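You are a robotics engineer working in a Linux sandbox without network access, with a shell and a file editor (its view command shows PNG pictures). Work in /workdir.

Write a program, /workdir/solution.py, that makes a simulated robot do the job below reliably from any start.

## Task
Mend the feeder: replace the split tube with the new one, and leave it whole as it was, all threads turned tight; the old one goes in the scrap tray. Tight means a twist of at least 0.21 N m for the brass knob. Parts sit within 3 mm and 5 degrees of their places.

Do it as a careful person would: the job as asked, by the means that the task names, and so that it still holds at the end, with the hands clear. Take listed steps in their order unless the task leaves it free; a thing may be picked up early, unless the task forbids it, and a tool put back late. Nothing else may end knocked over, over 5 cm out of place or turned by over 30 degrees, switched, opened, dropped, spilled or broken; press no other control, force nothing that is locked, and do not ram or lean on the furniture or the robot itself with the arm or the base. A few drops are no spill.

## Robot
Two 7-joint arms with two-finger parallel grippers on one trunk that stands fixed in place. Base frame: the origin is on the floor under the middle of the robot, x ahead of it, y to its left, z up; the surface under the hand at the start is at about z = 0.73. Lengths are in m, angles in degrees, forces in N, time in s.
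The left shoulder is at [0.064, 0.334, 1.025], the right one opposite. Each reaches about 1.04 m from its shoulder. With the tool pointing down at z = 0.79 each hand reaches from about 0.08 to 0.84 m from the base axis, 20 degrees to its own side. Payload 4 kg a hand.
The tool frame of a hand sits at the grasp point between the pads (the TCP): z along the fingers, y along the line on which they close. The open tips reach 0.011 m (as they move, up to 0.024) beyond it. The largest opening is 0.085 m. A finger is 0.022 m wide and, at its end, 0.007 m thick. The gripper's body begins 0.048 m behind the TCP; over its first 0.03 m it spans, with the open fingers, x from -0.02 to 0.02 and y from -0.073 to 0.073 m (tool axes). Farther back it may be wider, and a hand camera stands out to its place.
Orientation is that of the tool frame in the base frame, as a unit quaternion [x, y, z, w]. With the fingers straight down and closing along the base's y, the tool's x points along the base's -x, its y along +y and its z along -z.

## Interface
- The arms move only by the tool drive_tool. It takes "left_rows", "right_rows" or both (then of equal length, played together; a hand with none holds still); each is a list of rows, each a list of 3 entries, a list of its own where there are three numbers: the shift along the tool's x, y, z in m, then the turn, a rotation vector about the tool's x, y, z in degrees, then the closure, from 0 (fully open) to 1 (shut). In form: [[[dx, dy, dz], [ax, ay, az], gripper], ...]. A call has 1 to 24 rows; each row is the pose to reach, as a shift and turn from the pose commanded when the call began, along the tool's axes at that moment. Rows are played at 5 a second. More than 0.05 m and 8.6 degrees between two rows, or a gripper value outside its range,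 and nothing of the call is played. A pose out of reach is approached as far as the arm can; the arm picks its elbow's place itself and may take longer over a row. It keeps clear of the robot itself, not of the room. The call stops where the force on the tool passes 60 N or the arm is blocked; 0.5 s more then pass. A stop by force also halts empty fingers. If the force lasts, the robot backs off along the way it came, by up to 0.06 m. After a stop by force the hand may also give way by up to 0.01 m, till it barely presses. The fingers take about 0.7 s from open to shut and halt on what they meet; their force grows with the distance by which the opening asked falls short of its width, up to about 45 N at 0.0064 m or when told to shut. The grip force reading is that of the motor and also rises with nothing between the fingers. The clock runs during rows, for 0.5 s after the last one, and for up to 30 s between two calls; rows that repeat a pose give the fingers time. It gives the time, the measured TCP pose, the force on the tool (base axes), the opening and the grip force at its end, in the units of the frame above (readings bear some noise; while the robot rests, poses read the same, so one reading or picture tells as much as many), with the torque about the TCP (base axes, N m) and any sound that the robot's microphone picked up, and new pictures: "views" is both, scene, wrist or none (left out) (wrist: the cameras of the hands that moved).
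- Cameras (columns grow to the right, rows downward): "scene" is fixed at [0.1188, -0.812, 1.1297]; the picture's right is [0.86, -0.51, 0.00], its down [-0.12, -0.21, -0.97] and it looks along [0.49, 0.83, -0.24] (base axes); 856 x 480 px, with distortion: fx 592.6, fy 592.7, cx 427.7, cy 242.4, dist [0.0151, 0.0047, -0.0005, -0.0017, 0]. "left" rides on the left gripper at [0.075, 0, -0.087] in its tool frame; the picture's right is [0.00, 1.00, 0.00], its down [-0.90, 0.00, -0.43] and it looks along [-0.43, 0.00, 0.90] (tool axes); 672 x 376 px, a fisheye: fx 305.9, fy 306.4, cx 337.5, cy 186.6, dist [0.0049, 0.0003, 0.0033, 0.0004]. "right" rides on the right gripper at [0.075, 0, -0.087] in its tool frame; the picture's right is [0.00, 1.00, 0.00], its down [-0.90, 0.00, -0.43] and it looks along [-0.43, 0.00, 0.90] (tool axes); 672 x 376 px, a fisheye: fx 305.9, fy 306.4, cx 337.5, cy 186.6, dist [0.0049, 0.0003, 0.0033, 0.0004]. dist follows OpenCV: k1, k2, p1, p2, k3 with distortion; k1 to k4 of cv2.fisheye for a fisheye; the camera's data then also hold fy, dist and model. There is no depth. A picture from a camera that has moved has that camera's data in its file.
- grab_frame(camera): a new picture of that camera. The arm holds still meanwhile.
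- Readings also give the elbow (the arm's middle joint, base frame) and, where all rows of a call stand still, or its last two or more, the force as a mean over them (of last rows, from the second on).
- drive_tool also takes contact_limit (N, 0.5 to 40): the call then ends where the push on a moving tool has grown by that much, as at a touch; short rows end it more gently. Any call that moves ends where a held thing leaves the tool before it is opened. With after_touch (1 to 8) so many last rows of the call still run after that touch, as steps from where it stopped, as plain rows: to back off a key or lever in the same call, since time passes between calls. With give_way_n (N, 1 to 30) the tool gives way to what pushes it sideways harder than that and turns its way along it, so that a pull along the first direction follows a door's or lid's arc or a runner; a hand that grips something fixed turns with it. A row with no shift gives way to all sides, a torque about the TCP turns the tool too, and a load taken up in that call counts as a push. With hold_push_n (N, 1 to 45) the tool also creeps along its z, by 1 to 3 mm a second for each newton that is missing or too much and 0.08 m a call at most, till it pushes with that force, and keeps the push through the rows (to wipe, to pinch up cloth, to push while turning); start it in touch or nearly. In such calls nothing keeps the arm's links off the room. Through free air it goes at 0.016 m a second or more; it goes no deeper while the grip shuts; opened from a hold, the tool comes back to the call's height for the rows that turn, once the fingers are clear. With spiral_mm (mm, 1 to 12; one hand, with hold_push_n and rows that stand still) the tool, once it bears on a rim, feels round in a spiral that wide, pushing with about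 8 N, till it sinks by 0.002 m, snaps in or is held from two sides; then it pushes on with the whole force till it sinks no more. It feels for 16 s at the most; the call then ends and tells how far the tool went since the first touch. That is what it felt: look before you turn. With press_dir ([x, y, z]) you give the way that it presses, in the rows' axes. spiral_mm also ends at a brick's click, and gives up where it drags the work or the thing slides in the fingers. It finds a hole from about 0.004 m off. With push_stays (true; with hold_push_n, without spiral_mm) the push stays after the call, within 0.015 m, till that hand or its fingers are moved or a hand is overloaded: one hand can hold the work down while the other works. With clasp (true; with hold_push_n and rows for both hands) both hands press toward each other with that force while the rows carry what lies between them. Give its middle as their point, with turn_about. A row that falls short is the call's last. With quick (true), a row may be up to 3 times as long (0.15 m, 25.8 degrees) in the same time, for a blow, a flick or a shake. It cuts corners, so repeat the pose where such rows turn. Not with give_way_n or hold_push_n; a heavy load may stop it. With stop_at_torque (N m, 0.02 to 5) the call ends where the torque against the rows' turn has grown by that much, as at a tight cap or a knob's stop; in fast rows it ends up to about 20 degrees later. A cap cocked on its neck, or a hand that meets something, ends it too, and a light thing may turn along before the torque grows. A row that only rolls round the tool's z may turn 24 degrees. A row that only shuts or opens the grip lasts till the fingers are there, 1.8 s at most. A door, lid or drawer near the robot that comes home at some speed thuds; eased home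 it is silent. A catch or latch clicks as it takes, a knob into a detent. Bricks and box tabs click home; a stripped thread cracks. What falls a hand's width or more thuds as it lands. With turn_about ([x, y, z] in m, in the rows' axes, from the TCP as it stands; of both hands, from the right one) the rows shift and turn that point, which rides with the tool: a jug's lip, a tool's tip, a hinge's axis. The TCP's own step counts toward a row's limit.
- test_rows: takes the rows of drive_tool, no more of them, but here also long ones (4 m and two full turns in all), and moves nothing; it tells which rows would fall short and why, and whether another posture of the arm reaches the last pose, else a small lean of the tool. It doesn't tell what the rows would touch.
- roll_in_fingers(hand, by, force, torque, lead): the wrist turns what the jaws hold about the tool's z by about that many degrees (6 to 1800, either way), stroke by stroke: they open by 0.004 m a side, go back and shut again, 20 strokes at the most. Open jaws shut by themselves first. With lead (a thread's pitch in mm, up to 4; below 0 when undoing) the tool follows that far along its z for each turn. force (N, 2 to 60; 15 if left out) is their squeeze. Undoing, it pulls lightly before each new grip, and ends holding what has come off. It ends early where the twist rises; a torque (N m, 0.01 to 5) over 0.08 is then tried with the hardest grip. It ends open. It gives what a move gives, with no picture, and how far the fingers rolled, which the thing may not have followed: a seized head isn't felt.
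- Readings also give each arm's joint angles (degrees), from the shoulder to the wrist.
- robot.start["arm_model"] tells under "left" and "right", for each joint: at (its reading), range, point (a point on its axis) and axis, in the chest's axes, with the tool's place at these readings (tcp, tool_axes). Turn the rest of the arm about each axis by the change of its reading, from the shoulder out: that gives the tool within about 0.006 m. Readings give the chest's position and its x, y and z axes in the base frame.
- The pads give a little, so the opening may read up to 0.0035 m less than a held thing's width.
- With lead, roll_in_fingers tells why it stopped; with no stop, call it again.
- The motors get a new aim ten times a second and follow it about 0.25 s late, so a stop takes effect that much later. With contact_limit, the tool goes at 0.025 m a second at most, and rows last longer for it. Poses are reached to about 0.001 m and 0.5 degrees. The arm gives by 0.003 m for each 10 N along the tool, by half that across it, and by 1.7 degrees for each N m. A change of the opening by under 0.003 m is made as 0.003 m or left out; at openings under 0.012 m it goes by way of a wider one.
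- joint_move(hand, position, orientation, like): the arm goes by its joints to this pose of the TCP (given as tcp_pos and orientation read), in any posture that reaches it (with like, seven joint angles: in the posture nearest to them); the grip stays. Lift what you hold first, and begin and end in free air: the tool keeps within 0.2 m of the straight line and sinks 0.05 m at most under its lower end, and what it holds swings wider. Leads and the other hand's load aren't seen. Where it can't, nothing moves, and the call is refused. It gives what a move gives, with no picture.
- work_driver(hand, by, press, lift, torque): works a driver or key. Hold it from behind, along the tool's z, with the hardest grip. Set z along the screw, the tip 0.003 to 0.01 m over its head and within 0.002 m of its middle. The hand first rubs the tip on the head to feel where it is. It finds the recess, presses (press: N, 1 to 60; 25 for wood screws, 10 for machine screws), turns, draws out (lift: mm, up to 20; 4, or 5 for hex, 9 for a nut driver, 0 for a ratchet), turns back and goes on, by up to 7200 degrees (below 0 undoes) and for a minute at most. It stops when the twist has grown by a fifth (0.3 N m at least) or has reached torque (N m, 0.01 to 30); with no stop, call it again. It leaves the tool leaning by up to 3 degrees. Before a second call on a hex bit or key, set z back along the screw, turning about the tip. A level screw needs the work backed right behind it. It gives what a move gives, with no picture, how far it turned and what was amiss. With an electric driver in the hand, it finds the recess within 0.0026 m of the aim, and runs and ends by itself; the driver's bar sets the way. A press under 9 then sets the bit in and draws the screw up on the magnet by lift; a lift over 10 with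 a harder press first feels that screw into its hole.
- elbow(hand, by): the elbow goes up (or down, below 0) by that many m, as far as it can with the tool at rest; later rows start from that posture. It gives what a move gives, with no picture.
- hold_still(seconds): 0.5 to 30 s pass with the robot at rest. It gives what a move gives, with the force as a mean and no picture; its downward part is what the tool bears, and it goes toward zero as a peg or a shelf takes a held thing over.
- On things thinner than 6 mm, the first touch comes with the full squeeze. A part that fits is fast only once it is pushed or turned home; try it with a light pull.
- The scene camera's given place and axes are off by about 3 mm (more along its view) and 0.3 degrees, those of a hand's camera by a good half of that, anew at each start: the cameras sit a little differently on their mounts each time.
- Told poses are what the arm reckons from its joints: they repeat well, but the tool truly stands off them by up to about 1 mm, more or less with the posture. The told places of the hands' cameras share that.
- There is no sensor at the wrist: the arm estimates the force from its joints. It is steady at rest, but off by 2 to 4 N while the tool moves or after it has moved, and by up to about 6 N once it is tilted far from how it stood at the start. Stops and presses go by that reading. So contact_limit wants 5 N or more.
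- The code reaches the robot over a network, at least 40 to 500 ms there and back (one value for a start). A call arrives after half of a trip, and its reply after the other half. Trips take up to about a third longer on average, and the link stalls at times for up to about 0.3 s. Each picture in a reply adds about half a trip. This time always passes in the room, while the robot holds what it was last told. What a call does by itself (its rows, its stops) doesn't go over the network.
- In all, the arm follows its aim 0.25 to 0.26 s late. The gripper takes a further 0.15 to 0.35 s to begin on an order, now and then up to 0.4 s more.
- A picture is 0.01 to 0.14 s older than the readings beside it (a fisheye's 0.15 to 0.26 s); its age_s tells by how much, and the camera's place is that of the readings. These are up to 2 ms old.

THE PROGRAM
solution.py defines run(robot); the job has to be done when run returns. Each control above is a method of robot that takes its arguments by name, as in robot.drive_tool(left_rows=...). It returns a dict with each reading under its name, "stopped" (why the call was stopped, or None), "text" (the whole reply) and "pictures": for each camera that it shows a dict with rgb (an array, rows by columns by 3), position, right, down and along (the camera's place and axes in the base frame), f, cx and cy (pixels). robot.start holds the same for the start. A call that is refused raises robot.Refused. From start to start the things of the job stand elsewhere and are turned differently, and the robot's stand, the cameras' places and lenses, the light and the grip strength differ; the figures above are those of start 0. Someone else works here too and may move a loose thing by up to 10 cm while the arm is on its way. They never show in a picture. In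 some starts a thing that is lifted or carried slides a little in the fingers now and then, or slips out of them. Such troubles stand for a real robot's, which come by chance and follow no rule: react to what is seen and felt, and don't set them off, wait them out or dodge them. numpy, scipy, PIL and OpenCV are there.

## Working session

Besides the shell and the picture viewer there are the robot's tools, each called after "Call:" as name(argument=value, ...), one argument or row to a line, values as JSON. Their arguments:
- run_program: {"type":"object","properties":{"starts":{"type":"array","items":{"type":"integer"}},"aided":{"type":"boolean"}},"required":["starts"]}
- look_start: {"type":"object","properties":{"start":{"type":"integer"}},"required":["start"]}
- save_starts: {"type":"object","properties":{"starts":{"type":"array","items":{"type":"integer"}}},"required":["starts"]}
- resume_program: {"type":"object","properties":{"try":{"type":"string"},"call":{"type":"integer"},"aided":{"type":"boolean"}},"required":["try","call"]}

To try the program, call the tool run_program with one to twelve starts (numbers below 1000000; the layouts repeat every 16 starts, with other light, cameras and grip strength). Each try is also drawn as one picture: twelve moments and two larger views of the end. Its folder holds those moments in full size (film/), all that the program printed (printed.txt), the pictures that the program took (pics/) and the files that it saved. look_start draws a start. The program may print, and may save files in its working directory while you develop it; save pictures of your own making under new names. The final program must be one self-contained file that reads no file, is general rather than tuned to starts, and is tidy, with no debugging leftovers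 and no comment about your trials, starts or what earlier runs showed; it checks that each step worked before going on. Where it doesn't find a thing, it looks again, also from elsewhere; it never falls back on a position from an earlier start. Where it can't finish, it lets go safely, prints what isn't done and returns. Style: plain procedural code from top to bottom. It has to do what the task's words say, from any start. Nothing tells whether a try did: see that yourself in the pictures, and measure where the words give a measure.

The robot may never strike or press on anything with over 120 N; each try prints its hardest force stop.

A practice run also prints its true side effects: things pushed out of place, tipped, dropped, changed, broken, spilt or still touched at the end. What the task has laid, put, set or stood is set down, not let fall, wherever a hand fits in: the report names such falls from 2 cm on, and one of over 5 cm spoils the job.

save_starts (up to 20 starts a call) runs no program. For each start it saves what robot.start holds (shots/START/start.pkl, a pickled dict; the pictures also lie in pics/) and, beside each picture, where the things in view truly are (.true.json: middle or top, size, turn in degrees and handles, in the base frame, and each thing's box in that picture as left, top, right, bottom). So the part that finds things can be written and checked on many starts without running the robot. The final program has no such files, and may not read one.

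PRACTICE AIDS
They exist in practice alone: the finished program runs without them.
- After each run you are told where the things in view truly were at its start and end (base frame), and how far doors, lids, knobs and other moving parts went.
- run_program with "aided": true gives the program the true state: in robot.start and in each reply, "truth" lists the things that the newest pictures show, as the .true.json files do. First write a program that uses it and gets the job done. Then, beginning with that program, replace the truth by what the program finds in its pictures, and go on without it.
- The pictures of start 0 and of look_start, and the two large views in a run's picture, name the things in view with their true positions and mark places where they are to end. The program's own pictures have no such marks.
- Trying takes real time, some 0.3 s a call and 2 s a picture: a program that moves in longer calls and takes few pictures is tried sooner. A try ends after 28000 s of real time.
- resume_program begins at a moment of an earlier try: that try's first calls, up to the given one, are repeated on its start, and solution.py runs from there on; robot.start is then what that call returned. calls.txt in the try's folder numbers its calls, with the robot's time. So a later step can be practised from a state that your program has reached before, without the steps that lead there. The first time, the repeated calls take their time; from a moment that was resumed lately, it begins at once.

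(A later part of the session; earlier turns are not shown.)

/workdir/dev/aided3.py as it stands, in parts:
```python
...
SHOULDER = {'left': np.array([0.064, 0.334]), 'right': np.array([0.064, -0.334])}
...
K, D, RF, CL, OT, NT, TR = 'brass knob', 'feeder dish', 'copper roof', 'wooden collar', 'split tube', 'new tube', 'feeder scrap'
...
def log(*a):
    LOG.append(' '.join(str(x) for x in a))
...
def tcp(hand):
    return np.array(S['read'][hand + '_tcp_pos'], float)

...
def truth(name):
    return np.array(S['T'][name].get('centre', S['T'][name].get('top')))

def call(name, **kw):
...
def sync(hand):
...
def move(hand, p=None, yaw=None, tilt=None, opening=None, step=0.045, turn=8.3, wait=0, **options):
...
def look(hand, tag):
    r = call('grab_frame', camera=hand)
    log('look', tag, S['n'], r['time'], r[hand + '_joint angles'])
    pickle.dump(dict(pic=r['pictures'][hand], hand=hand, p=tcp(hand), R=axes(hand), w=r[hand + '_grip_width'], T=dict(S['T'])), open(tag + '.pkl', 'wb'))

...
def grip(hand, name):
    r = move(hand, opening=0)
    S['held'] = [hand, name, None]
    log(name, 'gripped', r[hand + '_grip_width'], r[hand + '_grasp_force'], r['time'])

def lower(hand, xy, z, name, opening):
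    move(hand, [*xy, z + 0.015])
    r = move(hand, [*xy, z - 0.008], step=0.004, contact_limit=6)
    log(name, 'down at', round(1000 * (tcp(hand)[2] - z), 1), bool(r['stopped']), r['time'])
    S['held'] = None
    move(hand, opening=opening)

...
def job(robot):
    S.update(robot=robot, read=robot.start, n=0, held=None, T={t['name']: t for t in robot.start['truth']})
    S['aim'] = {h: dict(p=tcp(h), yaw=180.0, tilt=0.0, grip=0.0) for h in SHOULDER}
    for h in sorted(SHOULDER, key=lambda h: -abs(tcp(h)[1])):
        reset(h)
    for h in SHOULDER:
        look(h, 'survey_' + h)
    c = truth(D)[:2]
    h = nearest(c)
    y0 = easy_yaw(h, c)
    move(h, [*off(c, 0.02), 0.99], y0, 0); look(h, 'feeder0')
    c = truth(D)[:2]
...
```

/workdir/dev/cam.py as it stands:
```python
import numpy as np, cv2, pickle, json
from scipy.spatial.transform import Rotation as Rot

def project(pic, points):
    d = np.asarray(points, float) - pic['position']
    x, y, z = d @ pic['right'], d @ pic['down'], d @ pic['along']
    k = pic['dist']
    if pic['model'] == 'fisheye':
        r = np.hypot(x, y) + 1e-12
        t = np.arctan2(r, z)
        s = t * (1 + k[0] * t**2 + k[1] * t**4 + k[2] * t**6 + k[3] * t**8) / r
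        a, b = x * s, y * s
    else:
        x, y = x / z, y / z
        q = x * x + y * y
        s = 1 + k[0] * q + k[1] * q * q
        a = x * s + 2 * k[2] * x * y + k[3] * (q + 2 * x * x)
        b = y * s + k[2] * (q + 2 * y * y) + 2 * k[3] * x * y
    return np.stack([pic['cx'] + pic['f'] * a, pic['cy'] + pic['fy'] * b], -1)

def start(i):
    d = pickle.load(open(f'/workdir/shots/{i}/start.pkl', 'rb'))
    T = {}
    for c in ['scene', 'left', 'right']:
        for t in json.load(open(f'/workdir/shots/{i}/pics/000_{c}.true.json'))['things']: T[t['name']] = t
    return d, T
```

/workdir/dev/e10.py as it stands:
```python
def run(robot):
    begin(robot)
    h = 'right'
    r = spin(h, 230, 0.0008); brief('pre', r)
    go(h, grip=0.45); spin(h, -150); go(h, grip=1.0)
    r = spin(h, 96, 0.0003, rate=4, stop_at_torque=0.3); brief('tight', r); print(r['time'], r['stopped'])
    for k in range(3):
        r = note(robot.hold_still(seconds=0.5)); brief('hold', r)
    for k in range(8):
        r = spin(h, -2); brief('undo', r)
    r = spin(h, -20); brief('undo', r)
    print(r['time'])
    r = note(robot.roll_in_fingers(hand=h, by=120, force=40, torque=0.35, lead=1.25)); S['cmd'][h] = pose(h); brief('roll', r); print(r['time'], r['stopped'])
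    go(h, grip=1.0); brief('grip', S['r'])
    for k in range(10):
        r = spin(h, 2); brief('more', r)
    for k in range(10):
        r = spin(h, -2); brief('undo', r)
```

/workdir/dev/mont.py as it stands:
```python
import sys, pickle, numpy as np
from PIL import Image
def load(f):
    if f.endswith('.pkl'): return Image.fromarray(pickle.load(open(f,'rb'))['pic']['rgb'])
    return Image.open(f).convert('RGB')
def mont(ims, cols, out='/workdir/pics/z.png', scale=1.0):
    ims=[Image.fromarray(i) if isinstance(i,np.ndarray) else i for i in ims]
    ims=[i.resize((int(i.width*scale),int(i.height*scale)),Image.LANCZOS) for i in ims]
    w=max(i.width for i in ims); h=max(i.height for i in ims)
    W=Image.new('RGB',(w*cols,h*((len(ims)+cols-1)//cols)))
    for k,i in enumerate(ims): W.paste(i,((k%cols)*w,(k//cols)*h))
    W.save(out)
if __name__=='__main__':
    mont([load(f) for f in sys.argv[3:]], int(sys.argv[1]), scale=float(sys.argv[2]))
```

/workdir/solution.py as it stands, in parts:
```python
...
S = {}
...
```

View /workdir/pics/z.png

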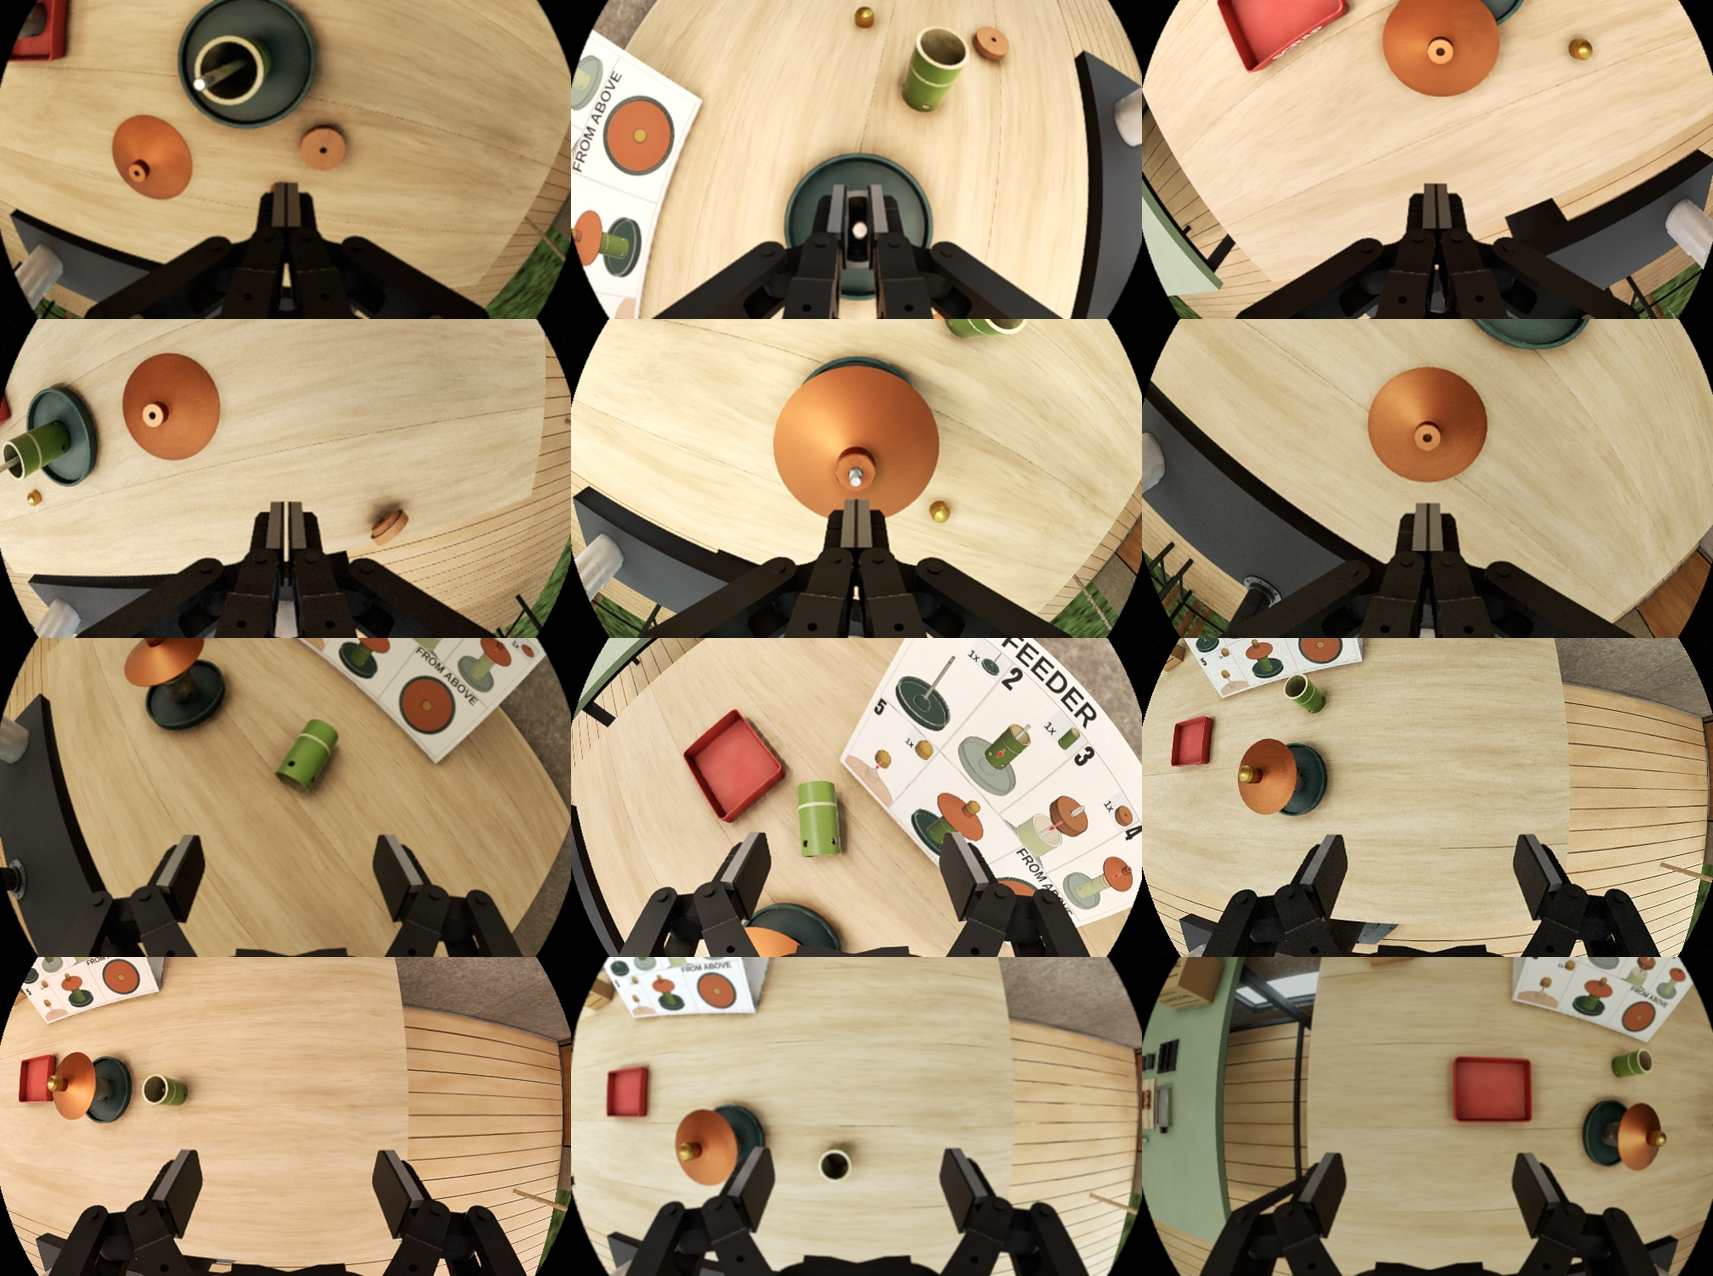

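```bash
cd /workdir; cat > dev/zoom.py <<'E'
import sys; sys.path.insert(0,'/workdir/dev')
from cam import *
from mont import mont
def L(f): return pickle.load(open(f,'rb'))
def crop(pic, p, half, size=420, rings=()):
    u,v=project(pic,p); k=size/(2*half)
    M=np.array([[k,0,size/2-k*u],[0,k,size/2-k*v]])
    im=cv2.warpAffine(pic['rgb'],M,(size,size),flags=cv2.INTER_CUBIC)
    t=np.linspace(0,2*np.pi,48,endpoint=False)
    for r,z in rings:
        q=project(pic,np.c_[p[0]+r*np.cos(t),p[1]+r*np.sin(t),0*t+z])
        for a in q: cv2.circle(im,tuple(np.int32(np.round((M[:,:2]@a+M[:,2])))),1,(0,255,255),-1)
    return im
E
python3 - <<'E'
import sys; sys.path.insert(0,'/workdir/dev')
from zoom import *
ims=[]
for f,n,h in [('20/feeder4','brass knob',70),('20/knob_near','brass knob',45),('20/knob_held','brass knob',60),('24/knob_over','brass knob',60),('24/llar_near','wooden collar',70),('24/llar_held','wooden collar',95),('24/roof_near','copper roof',120),('24/roof_held','copper roof',70),('24/rod','feeder dish',110),('24/new1','new tube',70),('24/new_held','new tube',100),('24/new_over','new tube',100)]:
    d=L('runs/017_start'+f+'.pkl'); p=np.array(d['T'][n]['centre'])
    if 'rod' in f: p[2]=0.86
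    ims.append(crop(d['pic'],p,h))
mont(ims,4)
E
```

```text
(no output)
```

View /workdir/pics/z.png

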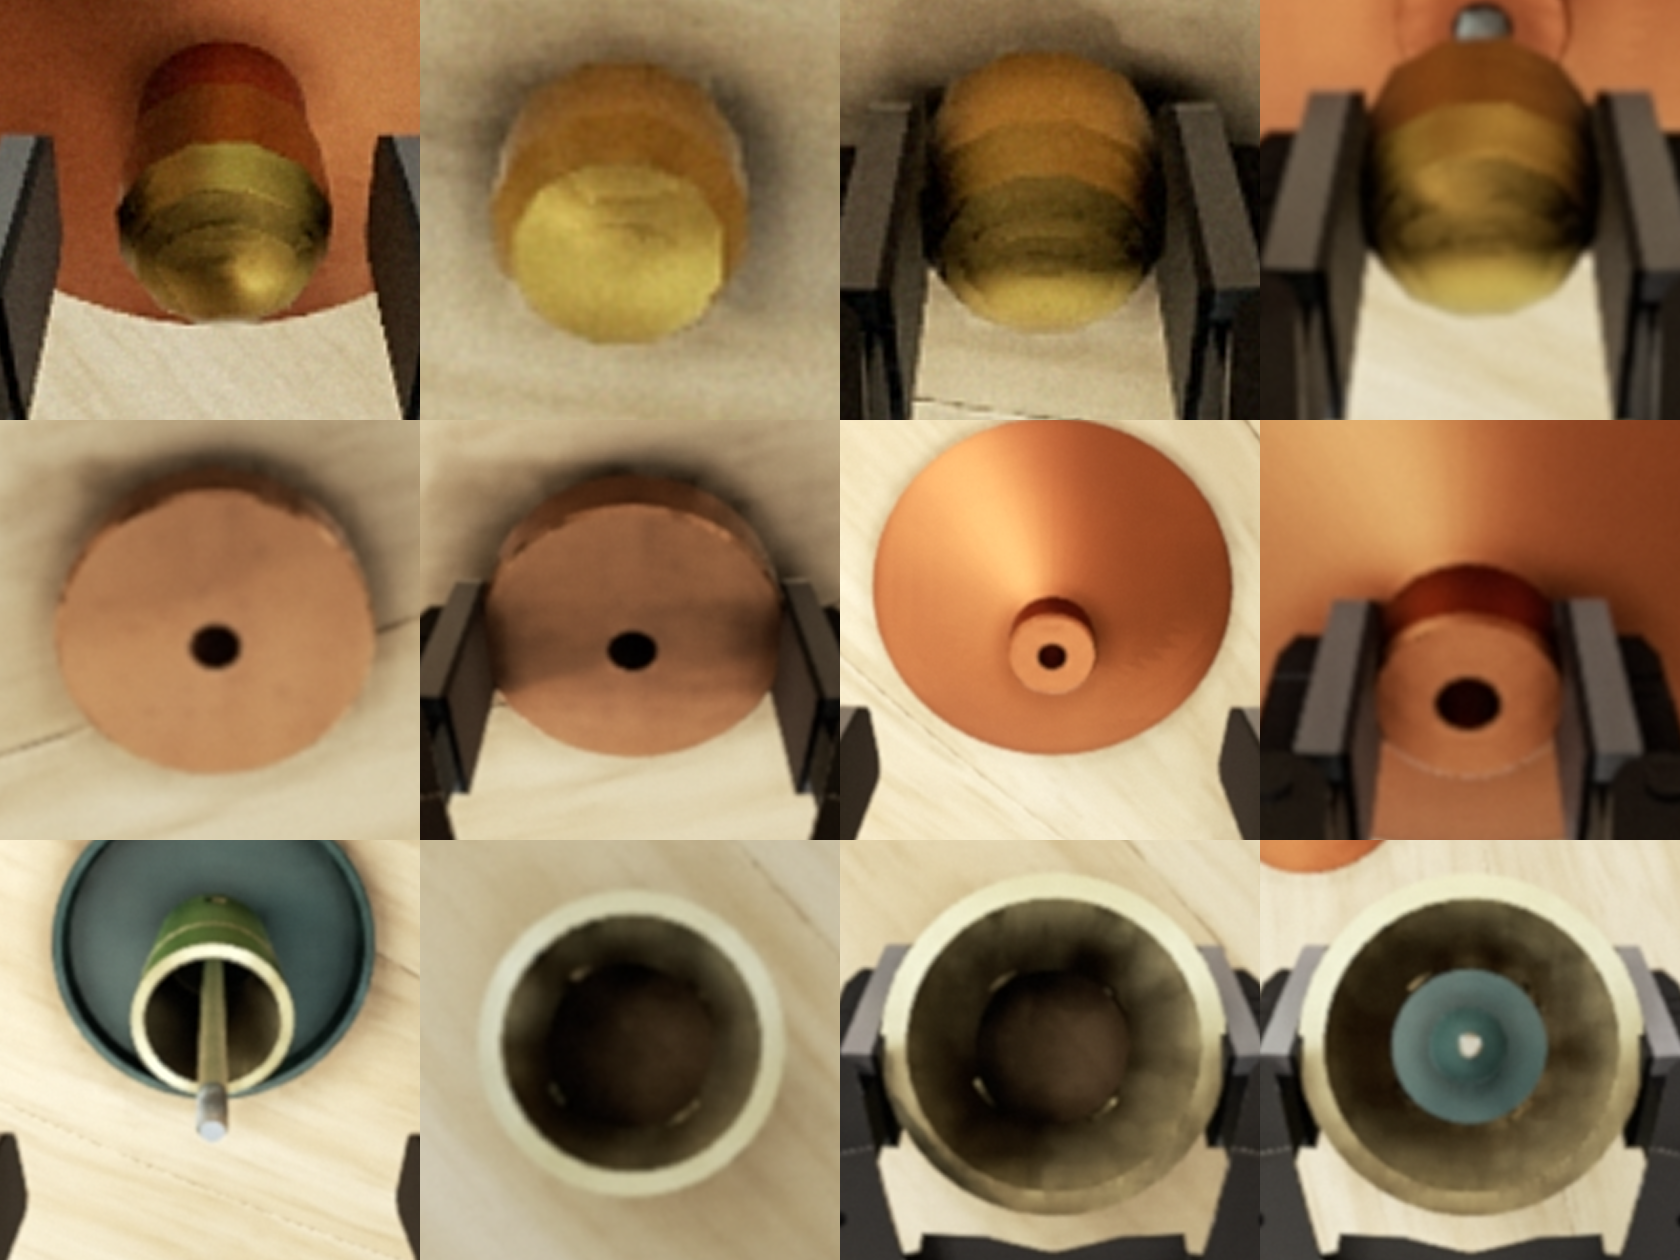

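```bash
cd /workdir; grep -n "look rod\|look old_parked\|^right \[\|^left \[" runs/017_start20/log.txt | cut -c1-200; python3 - <<'E'
s=open('dev/aided3.py').read()
a=s.index("    for h in sorted(SHOULDER, key=lambda h: -abs(tcp(h)[1])):")
head=s[:a]+"    for h in SHOULDER: sync(h)\n"
open('dev/head3.py','w').write(head)
t=head+'''    h = 'right'
    call('drive_tool', right_rows=[[[0,0,0],[0,0,0],0]], views='both')
    move(h, [*tcp(h)[:2], 0.98])
    for name, tag in ((K, 'knob'), (CL, 'coll'), (RF, 'roof')):
        ZT = {K: 0.7565, RF: 0.782, CL: 0.762}; OP = {K: 0.046, RF: 0.046, CL: 0.078}
        q = truth(name)[:2]
        move(h, [*q, 0.96], 180, 0, opening=OP[name]); move(h, [*q, ZT[name]]); grip(h, name)
        move(h, [*q, 0.96]); move(h, [0.5, -0.04, 0.97], 180)
        if name == K:
            move('left', [0.5, 0.2, 1.0], 90, 45)
            move('left', [0.5, 0.12, 0.885], 90, 100)
        look('left', tag + '_side')
        move(h, [0.5, -0.04, 1.03]); look('left', tag + '_under')
        move(h, [*q, 0.96], 180)
        lower(h, q, ZT[name], name, OP[name]); move(h, [*q, 0.97])
'''
open('solution.py','w').write(t)
E
```

```text
12:right [ 0.615 -0.081] {'copper roof': array([ 0.41, -0.08]), 'brass knob': array([ 0.52, -0.24]), 'wooden collar': array([0.51, 0.08])}
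35:look old_parked 104 204.6 [-25.5, 37.3, -29.1, 87.5, -11.9, 26.0, 45.6]
48:look rod 132 236.2 [13.6, 48.6, -25.3, 56.3, 19.3, 78.8, -10.1]
```

```bash
cd /workdir; python3 - <<'E'
t=open('dev/head3.py').read()+'''    h = 'right'
    S['aim']['left']['yaw'] = 180; sync('left')
    call('drive_tool', right_rows=[[[0,0,0],[0,0,0],0]], views='both')
    move(h, [*tcp(h)[:2], 0.98])
    for name, tag, q in ((K, 'knob', [0.52, -0.24]), (CL, 'coll', [0.51, 0.08]), (RF, 'roof', [0.41, -0.08])):
        ZT = {K: 0.7565, RF: 0.782, CL: 0.762}; OP = {K: 0.046, RF: 0.046, CL: 0.078}
        move(h, [*q, 0.96], 180, 0, opening=OP[name]); move(h, [*q, ZT[name]]); grip(h, name)
        move(h, [*q, 0.96]); move(h, [0.48, -0.06, 0.97], 90)
        move('left', [0.48, 0.3, 1.0], 90, 45)
        move('left', [0.48, 0.03, 0.885], 90, 95)
        look('left', tag + '_side')
        move(h, [0.48, -0.06, 1.01]); look('left', tag + '_under')
        move('left', [0.48, 0.3, 1.0], 90, 45)
        move(h, [*q, 0.96], 180)
        lower(h, q, ZT[name], name, OP[name]); move(h, [*q, 0.97])
'''
open('solution.py','w').write(t)
E
```

```text
(no output)
```

Call:
resume_program(
  try="017_start20",
  call=132,
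  aided=true,
)

```text
start 20: the program ran to its end; ended at 318 s after 50 calls; force stops 0; side effects: none; picture: runs/018_start20/film.png
truly, at the start (base frame, m): feeder dish middle [0.615, -0.081, 0.819], turned -164.0 degrees; new tube middle [0.794, -0.117, 0.78], turned 178.0 degrees; copper roof middle [0.615, -0.081, 0.875], turned -164.0 degrees; brass knob middle [0.615, -0.081, 0.909], turned -164.0 degrees; split tube middle [0.615, -0.081, 0.79], turned -164.0 degrees; feeder scrap top [0.73, 0.3, 0.734], turned -90.0 degrees
truly, at the end (base frame, m): feeder dish middle [0.615, -0.081, 0.819], turned -164.0 degrees; new tube middle [0.614, -0.081, 0.79], turned -143.0 degrees; wooden collar middle [0.51, 0.08, 0.741], turned -144.0 degrees; copper roof middle [0.41, -0.08, 0.751], turned -145.0 degrees; brass knob middle [0.52, -0.239, 0.743], turned 179.0 degrees; split tube middle [0.731, 0.3, 0.784], turned -135.0 degrees; feeder scrap top [0.73, 0.3, 0.734], turned -90.0 degrees; scrap tray middle [0.73, 0.3, 0.747], turned -90.0 degrees
```

```bash
cd /workdir; python3 - <<'E'
import sys; sys.path.insert(0,'/workdir/dev')
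from zoom import *
ims=[]
def ortho(pic,p,half,size=560):
    g=np.linspace(-half,half,size)
    X,Z=np.meshgrid(g,-g)
    P=np.stack([p[0]+X,p[1]+0*X,p[2]+Z],-1)
    uv=project(pic,P).astype(np.float32)
    im=cv2.remap(pic['rgb'],uv[...,0],uv[...,1],cv2.INTER_CUBIC)
    for m in np.arange(-0.08,0.081,0.005):
        k=int(round((m+half)/(2*half)*(size-1)))
        l=14 if round(m*1000)%10==0 else 7
        cv2.line(im,(0,k),(l,k),(0,255,255)); cv2.line(im,(k,0),(k,l),(0,255,255))
    return im
for s in ('side','under'):
  for f,n,h in [('knob','brass knob',0.025),('coll','wooden collar',0.04),('roof','copper roof',0.08)]:
    d=L(f'runs/018_start20/{f}_{s}.pkl'); p=np.array(d['T'][n]['centre']); print(p, d['pic']['position'])
    ims.append(ortho(d['pic'],p,h))
mont(ims,3)
E
```

```text
[ 0.481 -0.059  0.957] [0.4793 0.1223 0.9528]
[ 0.48  -0.059  0.95 ] [0.479  0.123  0.9528]
[ 0.479 -0.061  0.938] [0.4783 0.1221 0.9544]
[ 0.48  -0.059  0.997] [0.4794 0.1225 0.9532]
[ 0.48  -0.059  0.989] [0.4791 0.1231 0.9531]
[ 0.479 -0.062  0.979] [0.4784 0.1226 0.9545]
```

View /workdir/pics/z.png

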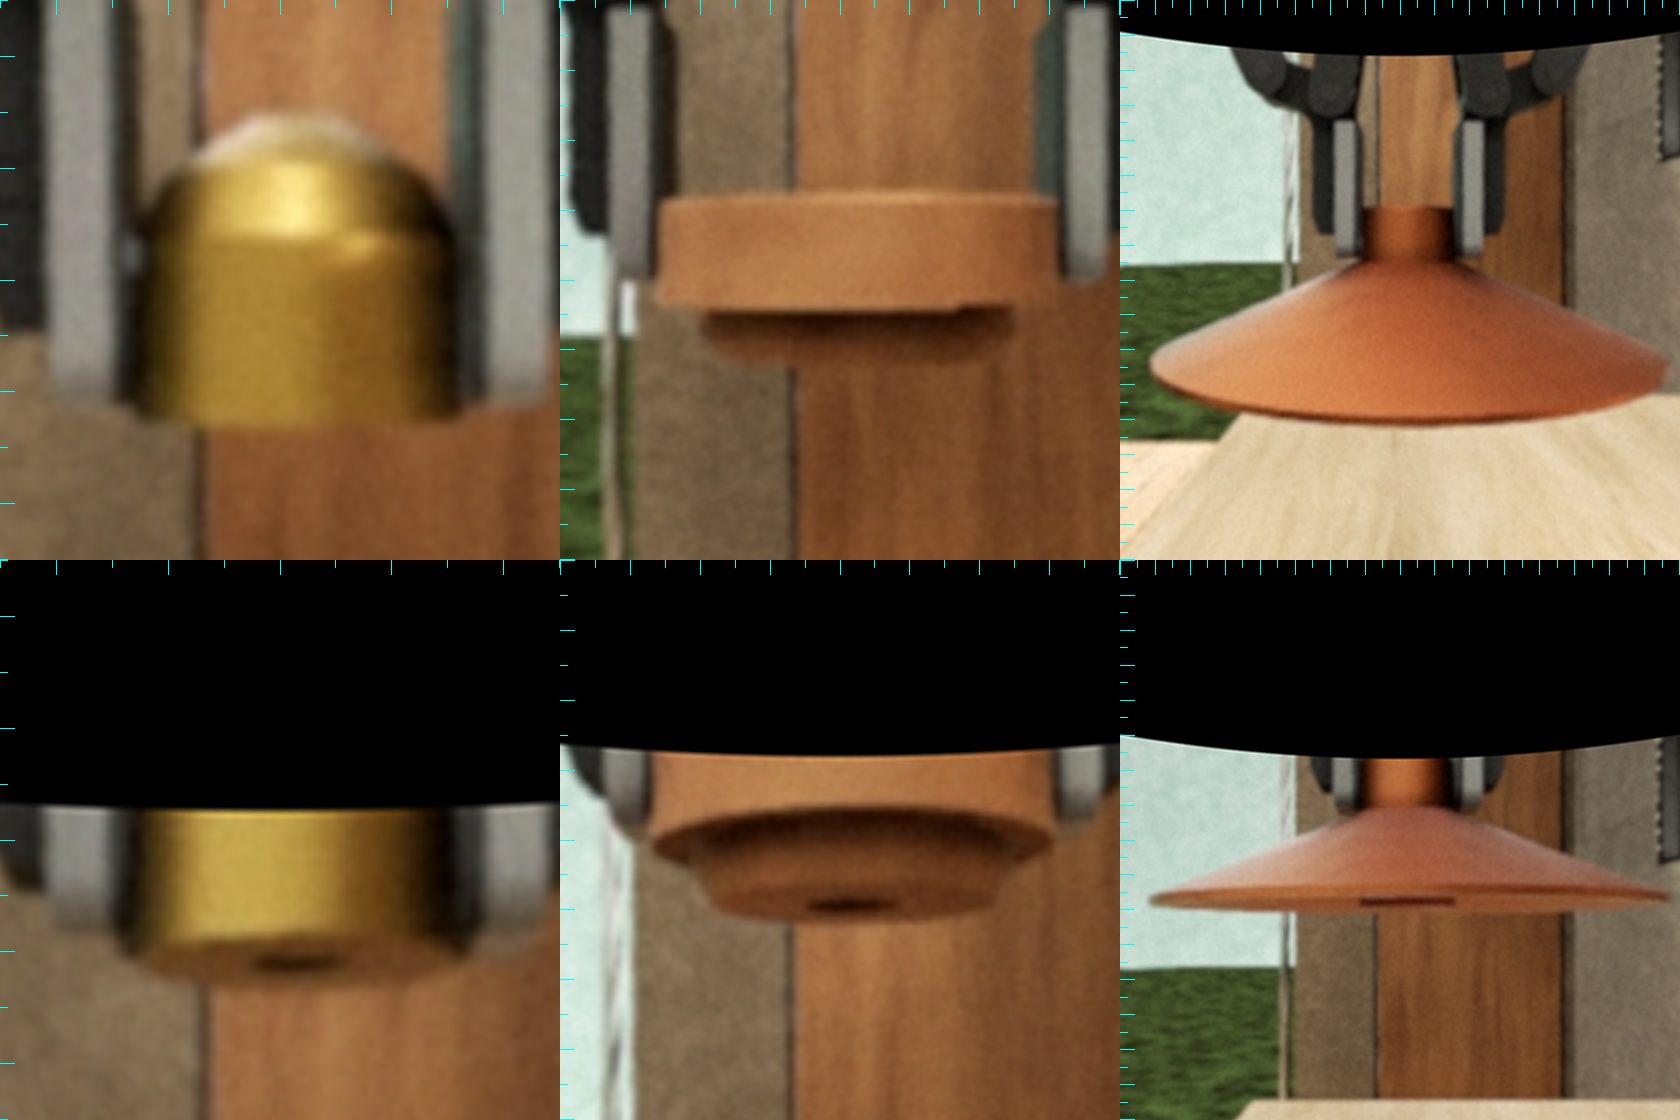

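```bash
cd /workdir; cat > dev/label.py <<'E'
import sys, glob; sys.path.insert(0,'/workdir/dev')
from zoom import *
PROF={'feeder dish':(-0.089,[(0.0,0.006),(0.074,0.006),(0.076,0.025),(0.08,0.025),(0.078,0)]),
'new tube':(-0.05,[(0.028,0),(0.028,0.1)]),'split tube':(-0.05,[(0.028,0),(0.028,0.1)]),
'copper roof':(-0.021,[(0,0),(0.07,0),(0.07,0.002),(0.014,0.028),(0.014,0.042),(0.005,0.042)]),
'wooden collar':(-0.011,[(0.02,0),(0.0225,0.008),(0.0285,0.008),(0.0285,0.022),(0.005,0.022)]),
'brass knob':(-0.0135,[(0,0),(0.0148,0),(0.0148,0.016),(0.0135,0.019),(0.01,0.023),(0.005,0.0263),(0,0.027)])}
NAMES=list(PROF)+['tray','bore','rod']
def label(d):
    pic=d['pic']; Q=[]; t=np.linspace(0,2*np.pi,25)
    def add(k,prof,p):
        pr=[]
        for (r0,z0),(r1,z1) in zip(prof,prof[1:]):
            n=max(1,int(np.hypot(r1-r0,z1-z0)/0.01))
            pr+=[(r0+(r1-r0)*i/n,z0+(z1-z0)*i/n) for i in range(n)]
        pr.append(prof[-1]); pr=np.array(pr)
        P=np.stack([p[0]+pr[:,:1]*np.cos(t),p[1]+pr[:,:1]*np.sin(t),p[2]+pr[:,1:]+0*t],-1)
        q=np.stack([P[:-1,:-1],P[1:,:-1],P[1:,1:],P[:-1,1:]],2).reshape(-1,4,3)
        for a,uv in zip(q,project(pic,q)): Q.append((np.linalg.norm(a.mean(0)-pic['position']),k,uv))
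    for k,n in enumerate(PROF):
        if n in d['T'] and d['T'][n]['tilt']<3:
            p=np.array(d['T'][n]['centre'])+[0,0,PROF[n][0]]
            add(k+1,PROF[n][1],p)
            if 'tube' in n: add(8,[(0.028,0.1),(0,0.1)],p)
            if 'dish' in n: add(9,[(0.005,0.1),(0.005,0.178),(0,0.178)],p)
    lab=np.zeros(pic['rgb'].shape[:2],np.uint8)
    if 'feeder scrap' in d['T']:
        p=np.array(d['T']['feeder scrap']['top'])
        c=np.array([[x,y,z] for x in np.linspace(-.065,.065,6) for y in np.linspace(-.08,.08,6) for z in (0,.03)])+p
        cv2.fillConvexPoly(lab,cv2.convexHull(np.int32(project(pic,c))),7)
    for _,k,uv in sorted(Q,key=lambda a:-a[0]): cv2.fillConvexPoly(lab,np.int32(np.round(uv*8)),k,shift=3)
    return lab
E
cat > dev/stats.py <<'E'
from label import *
import matplotlib; matplotlib.use('Agg'); import matplotlib.pyplot as plt
rng=np.random.default_rng(0)
S={k:[] for k in range(9)}
gx,gy=np.meshgrid(np.arange(0.35,0.8,0.005),np.arange(-0.55,0.45,0.005)); G=np.c_[gx.ravel(),gy.ravel(),0*gx.ravel()+0.73]
files=[f for f in sorted(glob.glob('runs/01[57]_*/*.pkl')) if any(x in f for x in ('survey','feeder0','_on','_far','_near','old0','old_parked','new0','rod','done','llar_seated'))]
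print(len(files))
W=[]
for f in files:
    d=L(f); pic=d['pic']; lab=label(d)
    lg=np.log(cv2.GaussianBlur(pic['rgb'].astype(np.float32),(0,0),0.8)+8)
    F=np.stack([lg[...,0]-lg[...,1],lg[...,1]-lg[...,2],lg[...,1]],-1)
    uv=np.int32(project(pic,G)); ok=(uv[:,0]>30)&(uv[:,0]<640)&(uv[:,1]>=0)&(uv[:,1]<225); uv=uv[ok]
    uv=uv[cv2.dilate(lab,np.ones((5,5)))[uv[:,1],uv[:,0]]==0]
    w=np.median(F[uv[:,1],uv[:,0]],0); W.append(w); F=F-w
    S[0].append(F[uv[:,1],uv[:,0]][rng.integers(len(uv),size=150)])
    lab[228:]=0
    for k in range(1,9):
        m=cv2.erode(np.uint8(lab==k),np.ones((5,5)))>0
        if m.sum()>40: S[k].append(F[m][rng.integers(m.sum(),size=150)])
W=np.array(W); print(W.min(0),np.median(W,0),W.max(0))
S={k:np.vstack(v) for k,v in S.items()}; pickle.dump(S,open('dev/colours.pkl','wb'))
fig,ax=plt.subplots(1,3,figsize=(21,8)); cols=['k','c','g','gray','darkorange','m','gold','r','b']
for k in (8,1,2,3,4,7,6,5,0):
    X=S[k][rng.integers(len(S[k]),size=2500)]
    print((['table']+NAMES)[k],len(S[k]),np.percentile(S[k],[2,50,98],axis=0).T.round(2).tolist())
    for a,(i,j) in zip(ax,((0,1),(0,2),(1,2))): a.plot(X[:,i],X[:,j],'.',ms=2,color=cols[k],label=(['table']+NAMES)[k]); a.set_xlabel('abl'[i]); a.set_ylabel('abl'[j]); a.grid(True)
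ax[0].legend(markerscale=8); plt.tight_layout(); plt.savefig('pics/z.png',dpi=85)
E
cd /workdir; python3 dev/stats.py
```

```text
Traceback (most recent call last):
  File "/workdir/dev/stats.py", line 2, in <module>
    import matplotlib; matplotlib.use('Agg'); import matplotlib.pyplot as plt
    ^^^^^^^^^^^^^^^^^
ModuleNotFoundError: No module named 'matplotlib'
```

View /workdir/pics/z.png

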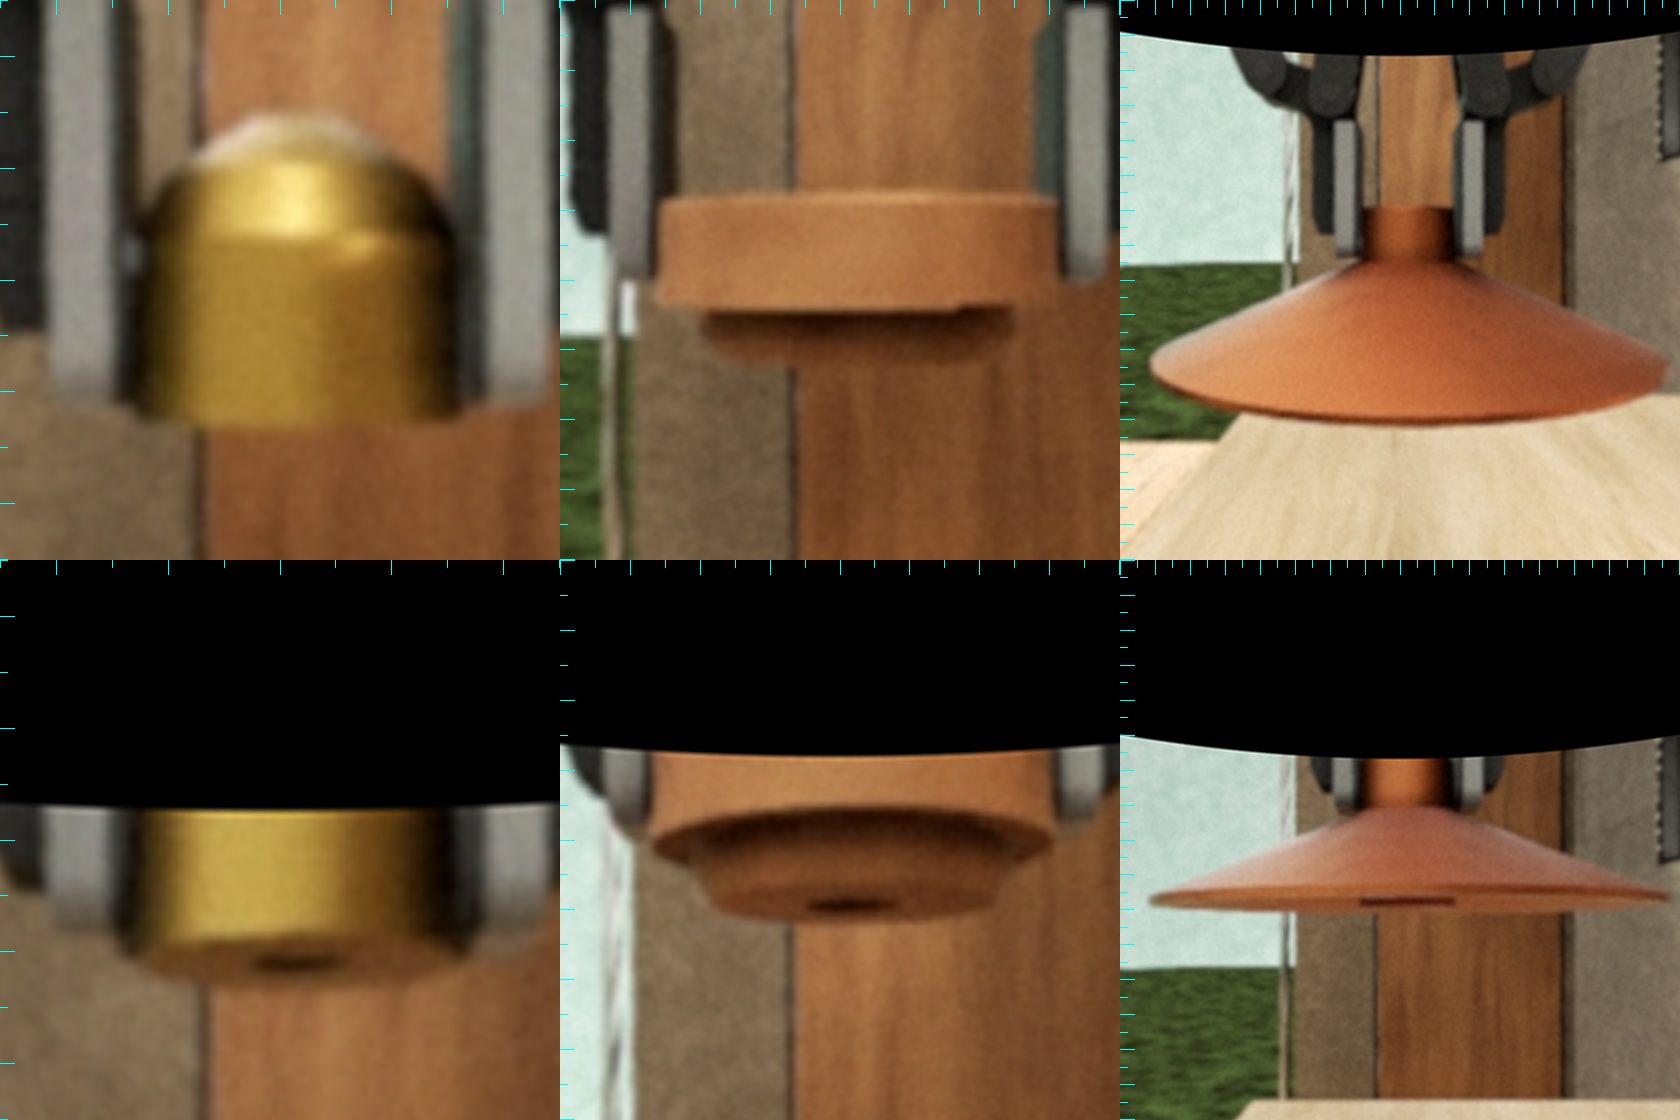

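```bash
cd /workdir; python3 - <<'E'
s=open('dev/stats.py').read()
s=s.replace("import matplotlib; matplotlib.use('Agg'); import matplotlib.pyplot as plt\n","")
s=s[:s.index("fig,ax=")]+'''
cols=[(0,0,0),(0,200,200),(0,160,0),(130,130,130),(255,120,0),(220,0,220),(200,190,0),(255,0,0),(0,0,255)]
rg=[(-0.7,1.3),(-0.6,1.4),(-2.6,0.6)]
ims=[np.full((520,520,3),255,np.uint8) for _ in range(3)]
for k in (8,1,2,3,4,7,6,5,0):
    X=S[k][rng.integers(len(S[k]),size=3000)]
    print((['table']+NAMES)[k],len(S[k]),np.percentile(S[k],[2,50,98],axis=0).T.round(2).tolist())
    for im,(i,j) in zip(ims,((0,1),(0,2),(1,2))):
        u=np.clip((X[:,i]-rg[i][0])/(rg[i][1]-rg[i][0])*519,0,519).astype(int); v=519-np.clip((X[:,j]-rg[j][0])/(rg[j][1]-rg[j][0])*519,0,519).astype(int)
        im[v,u]=cols[k]
mont(ims,3)
'''
open('dev/stats.py','w').write(s)
E
rm pics/z.png; python3 dev/stats.py
```

```text
224
[0.05464435 0.14323854 5.007991  ] [0.11338854 0.2357533  5.25241   ] [0.20485878 0.35600948 5.4723406 ]
bore 18450 [[-0.09, 0.02, 0.18], [-0.14, 0.19, 0.47], [-2.76, -1.0, 0.11]]
feeder dish 30450 [[-0.48, -0.29, 0.19], [-0.19, -0.1, 0.15], [-2.33, -1.14, -0.56]]
new tube 24600 [[-0.5, -0.2, 0.02], [-0.22, 0.55, 0.85], [-2.95, -0.78, -0.2]]
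split tube 12300 [[-0.15, 0.05, 0.42], [-0.26, 0.01, 0.26], [-3.12, -1.22, -0.53]]
copper roof 25800 [[0.17, 0.46, 0.73], [0.16, 0.34, 0.6], [-1.62, -0.61, -0.04]]
tray 19950 [[-0.02, 0.82, 1.36], [-0.19, -0.05, 0.16], [-3.07, -1.17, -0.49]]
brass knob 21900 [[-0.01, 0.23, 0.71], [0.13, 0.63, 0.99], [-1.76, -0.64, 0.11]]
wooden collar 11550 [[0.15, 0.25, 0.43], [0.12, 0.18, 0.4], [-1.2, -0.37, -0.16]]
table 33600 [[-0.03, 0.0, 0.07], [-0.06, 0.0, 0.08], [-0.3, 0.0, 0.12]]
```

View /workdir/pics/z.png

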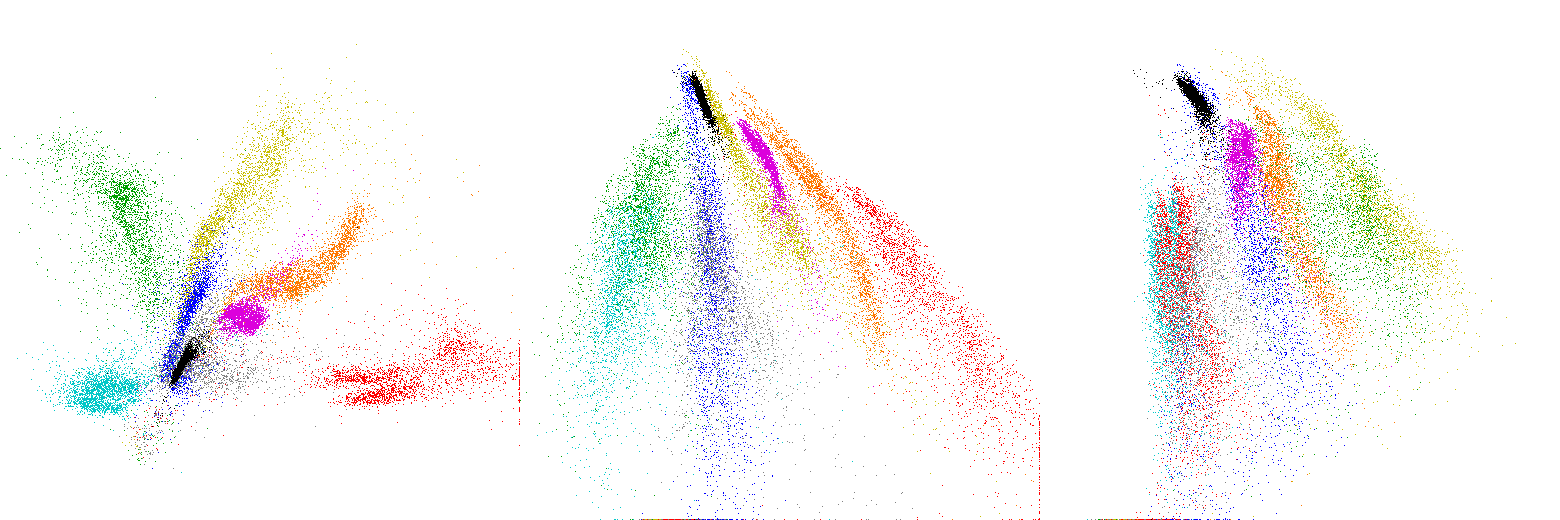

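```bash
cd /workdir; cat > dev/pal.py <<'E'
from label import *
from scipy.cluster.vq import kmeans2
rng=np.random.default_rng(0)
names=['table','dish','new','old','roof','collar','knob','tray']
S={k:[] for k in range(8)}
gx,gy=np.meshgrid(np.arange(0.35,0.75,0.003),np.arange(-0.5,0.45,0.003)); G=np.c_[gx.ravel(),gy.ravel(),0*gx.ravel()+0.73]
files=[f for f in sorted(glob.glob('runs/01[57]_*/*.pkl')) if any(x in f for x in ('survey','feeder0','_on','_far','_near','_at','_over','_held','old0','old_parked','new0','rod','done','llar_seated'))]
for f in files:
    d=L(f); pic=d['pic']; lab=label(d)
    lg=np.log(cv2.GaussianBlur(pic['rgb'].astype(np.float32),(0,0),0.8)+8)
    F=np.stack([lg[...,0]-lg[...,1],lg[...,1]-lg[...,2],lg[...,1]],-1)
    uv=np.int32(project(pic,G)); ok=(uv[:,0]>30)&(uv[:,0]<640)&(uv[:,1]>=0)&(uv[:,1]<210); uv=uv[ok]
    uv=uv[cv2.dilate(lab,np.ones((9,9)))[uv[:,1],uv[:,0]]==0]
    if len(uv)<100: continue
    w=np.median(F[uv[:,1],uv[:,0]],0); F=F-w
    T=F[uv[:,1],uv[:,0]]
    S[0].append(T[rng.integers(len(uv),size=100)])
    if '_near' in f or '_at' in f or '_far' in f:
        T=T[T[:,2]<-0.35]
        if len(T)>10: S[0].append(T[rng.integers(len(T),size=100)])
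    keep=np.ones_like(lab); keep[215:]=0; keep[:300,315:360]=1
    for k in range(1,8):
        m=(cv2.erode(np.uint8(lab==k),np.ones((5,5)))*keep)>0
        if m.sum()>60: S[k].append(F[m][rng.integers(m.sum(),size=min(150,m.sum()//3))])
S={k:np.vstack(v) for k,v in S.items()}; pickle.dump(S,open('dev/colours.pkl','wb'))
sc=np.array([1,1,0.3])
for k,n in enumerate(names):
    X=S[k]; X=X[X[:,2]>-2.3]
    c,l=kmeans2(X*sc,7,minit='++',seed=1); o=np.argsort(-c[:,2])
    print(n,len(X),[(*(c[i]/sc).round(2).tolist(),int(100*(l==i).mean())) for i in o])
E
python3 dev/pal.py
```

```text
table 40038 [(-0.02, -0.05, 0.08, 8), (-0.01, -0.02, 0.03, 26), (0.0, 0.01, -0.02, 30), (0.03, 0.04, -0.11, 14), (0.08, 0.07, -0.45, 15), (0.12, 0.13, -0.81, 3), (0.01, 0.0, -1.61, 1)]
dish 39693 [(-0.22, -0.1, -0.77, 25), (-0.33, -0.12, -0.99, 28), (0.49, 0.29, -1.27, 1), (-0.27, -0.08, -1.33, 20), (0.13, 0.11, -1.49, 1), (-0.15, 0.04, -1.56, 6), (-0.4, -0.09, -1.67, 16)]
new 24470 [(-0.07, 0.21, -0.42, 7), (-0.14, 0.37, -0.46, 12), (-0.21, 0.53, -0.69, 21), (-0.24, 0.68, -0.8, 25), (-0.09, 0.44, -1.02, 11), (-0.46, 0.78, -1.24, 12), (-0.32, 0.33, -1.34, 8)]
old 13974 [(0.02, 0.02, -0.76, 24), (0.11, 0.12, -1.11, 13), (0.07, -0.02, -1.13, 27), (0.23, -0.02, -1.56, 15), (-0.03, -0.01, -1.58, 6), (0.17, 0.21, -1.58, 7), (0.57, 0.02, -1.77, 3)]
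roof 35641 [(0.17, 0.2, -0.09, 6), (0.31, 0.3, -0.3, 20), (0.42, 0.31, -0.53, 22), (0.35, 0.18, -0.6, 3), (0.52, 0.36, -0.78, 16), (0.61, 0.45, -1.09, 19), (0.71, 0.56, -1.47, 10)]
collar 16397 [(0.18, 0.17, -0.24, 21), (0.24, 0.18, -0.35, 30), (0.29, 0.18, -0.55, 25), (0.32, 0.21, -0.82, 14), (0.4, 0.35, -1.02, 5), (0.49, 0.48, -1.4, 2), (0.32, 0.24, -1.45, 0)]
knob 22115 [(0.05, 0.23, -0.09, 8), (0.1, 0.48, -0.21, 25), (0.23, 0.61, -0.62, 23), (0.33, 0.76, -0.79, 22), (0.42, 0.91, -1.08, 11), (0.25, 0.8, -1.12, 6), (0.75, 0.68, -1.74, 2)]
tray 23309 [(0.22, -0.01, -0.44, 2), (0.59, -0.04, -0.72, 12), (0.72, -0.1, -0.9, 21), (0.81, -0.06, -1.13, 20), (0.96, -0.05, -1.41, 14), (1.05, 0.08, -1.69, 19), (1.23, -0.01, -1.94, 9)]
```

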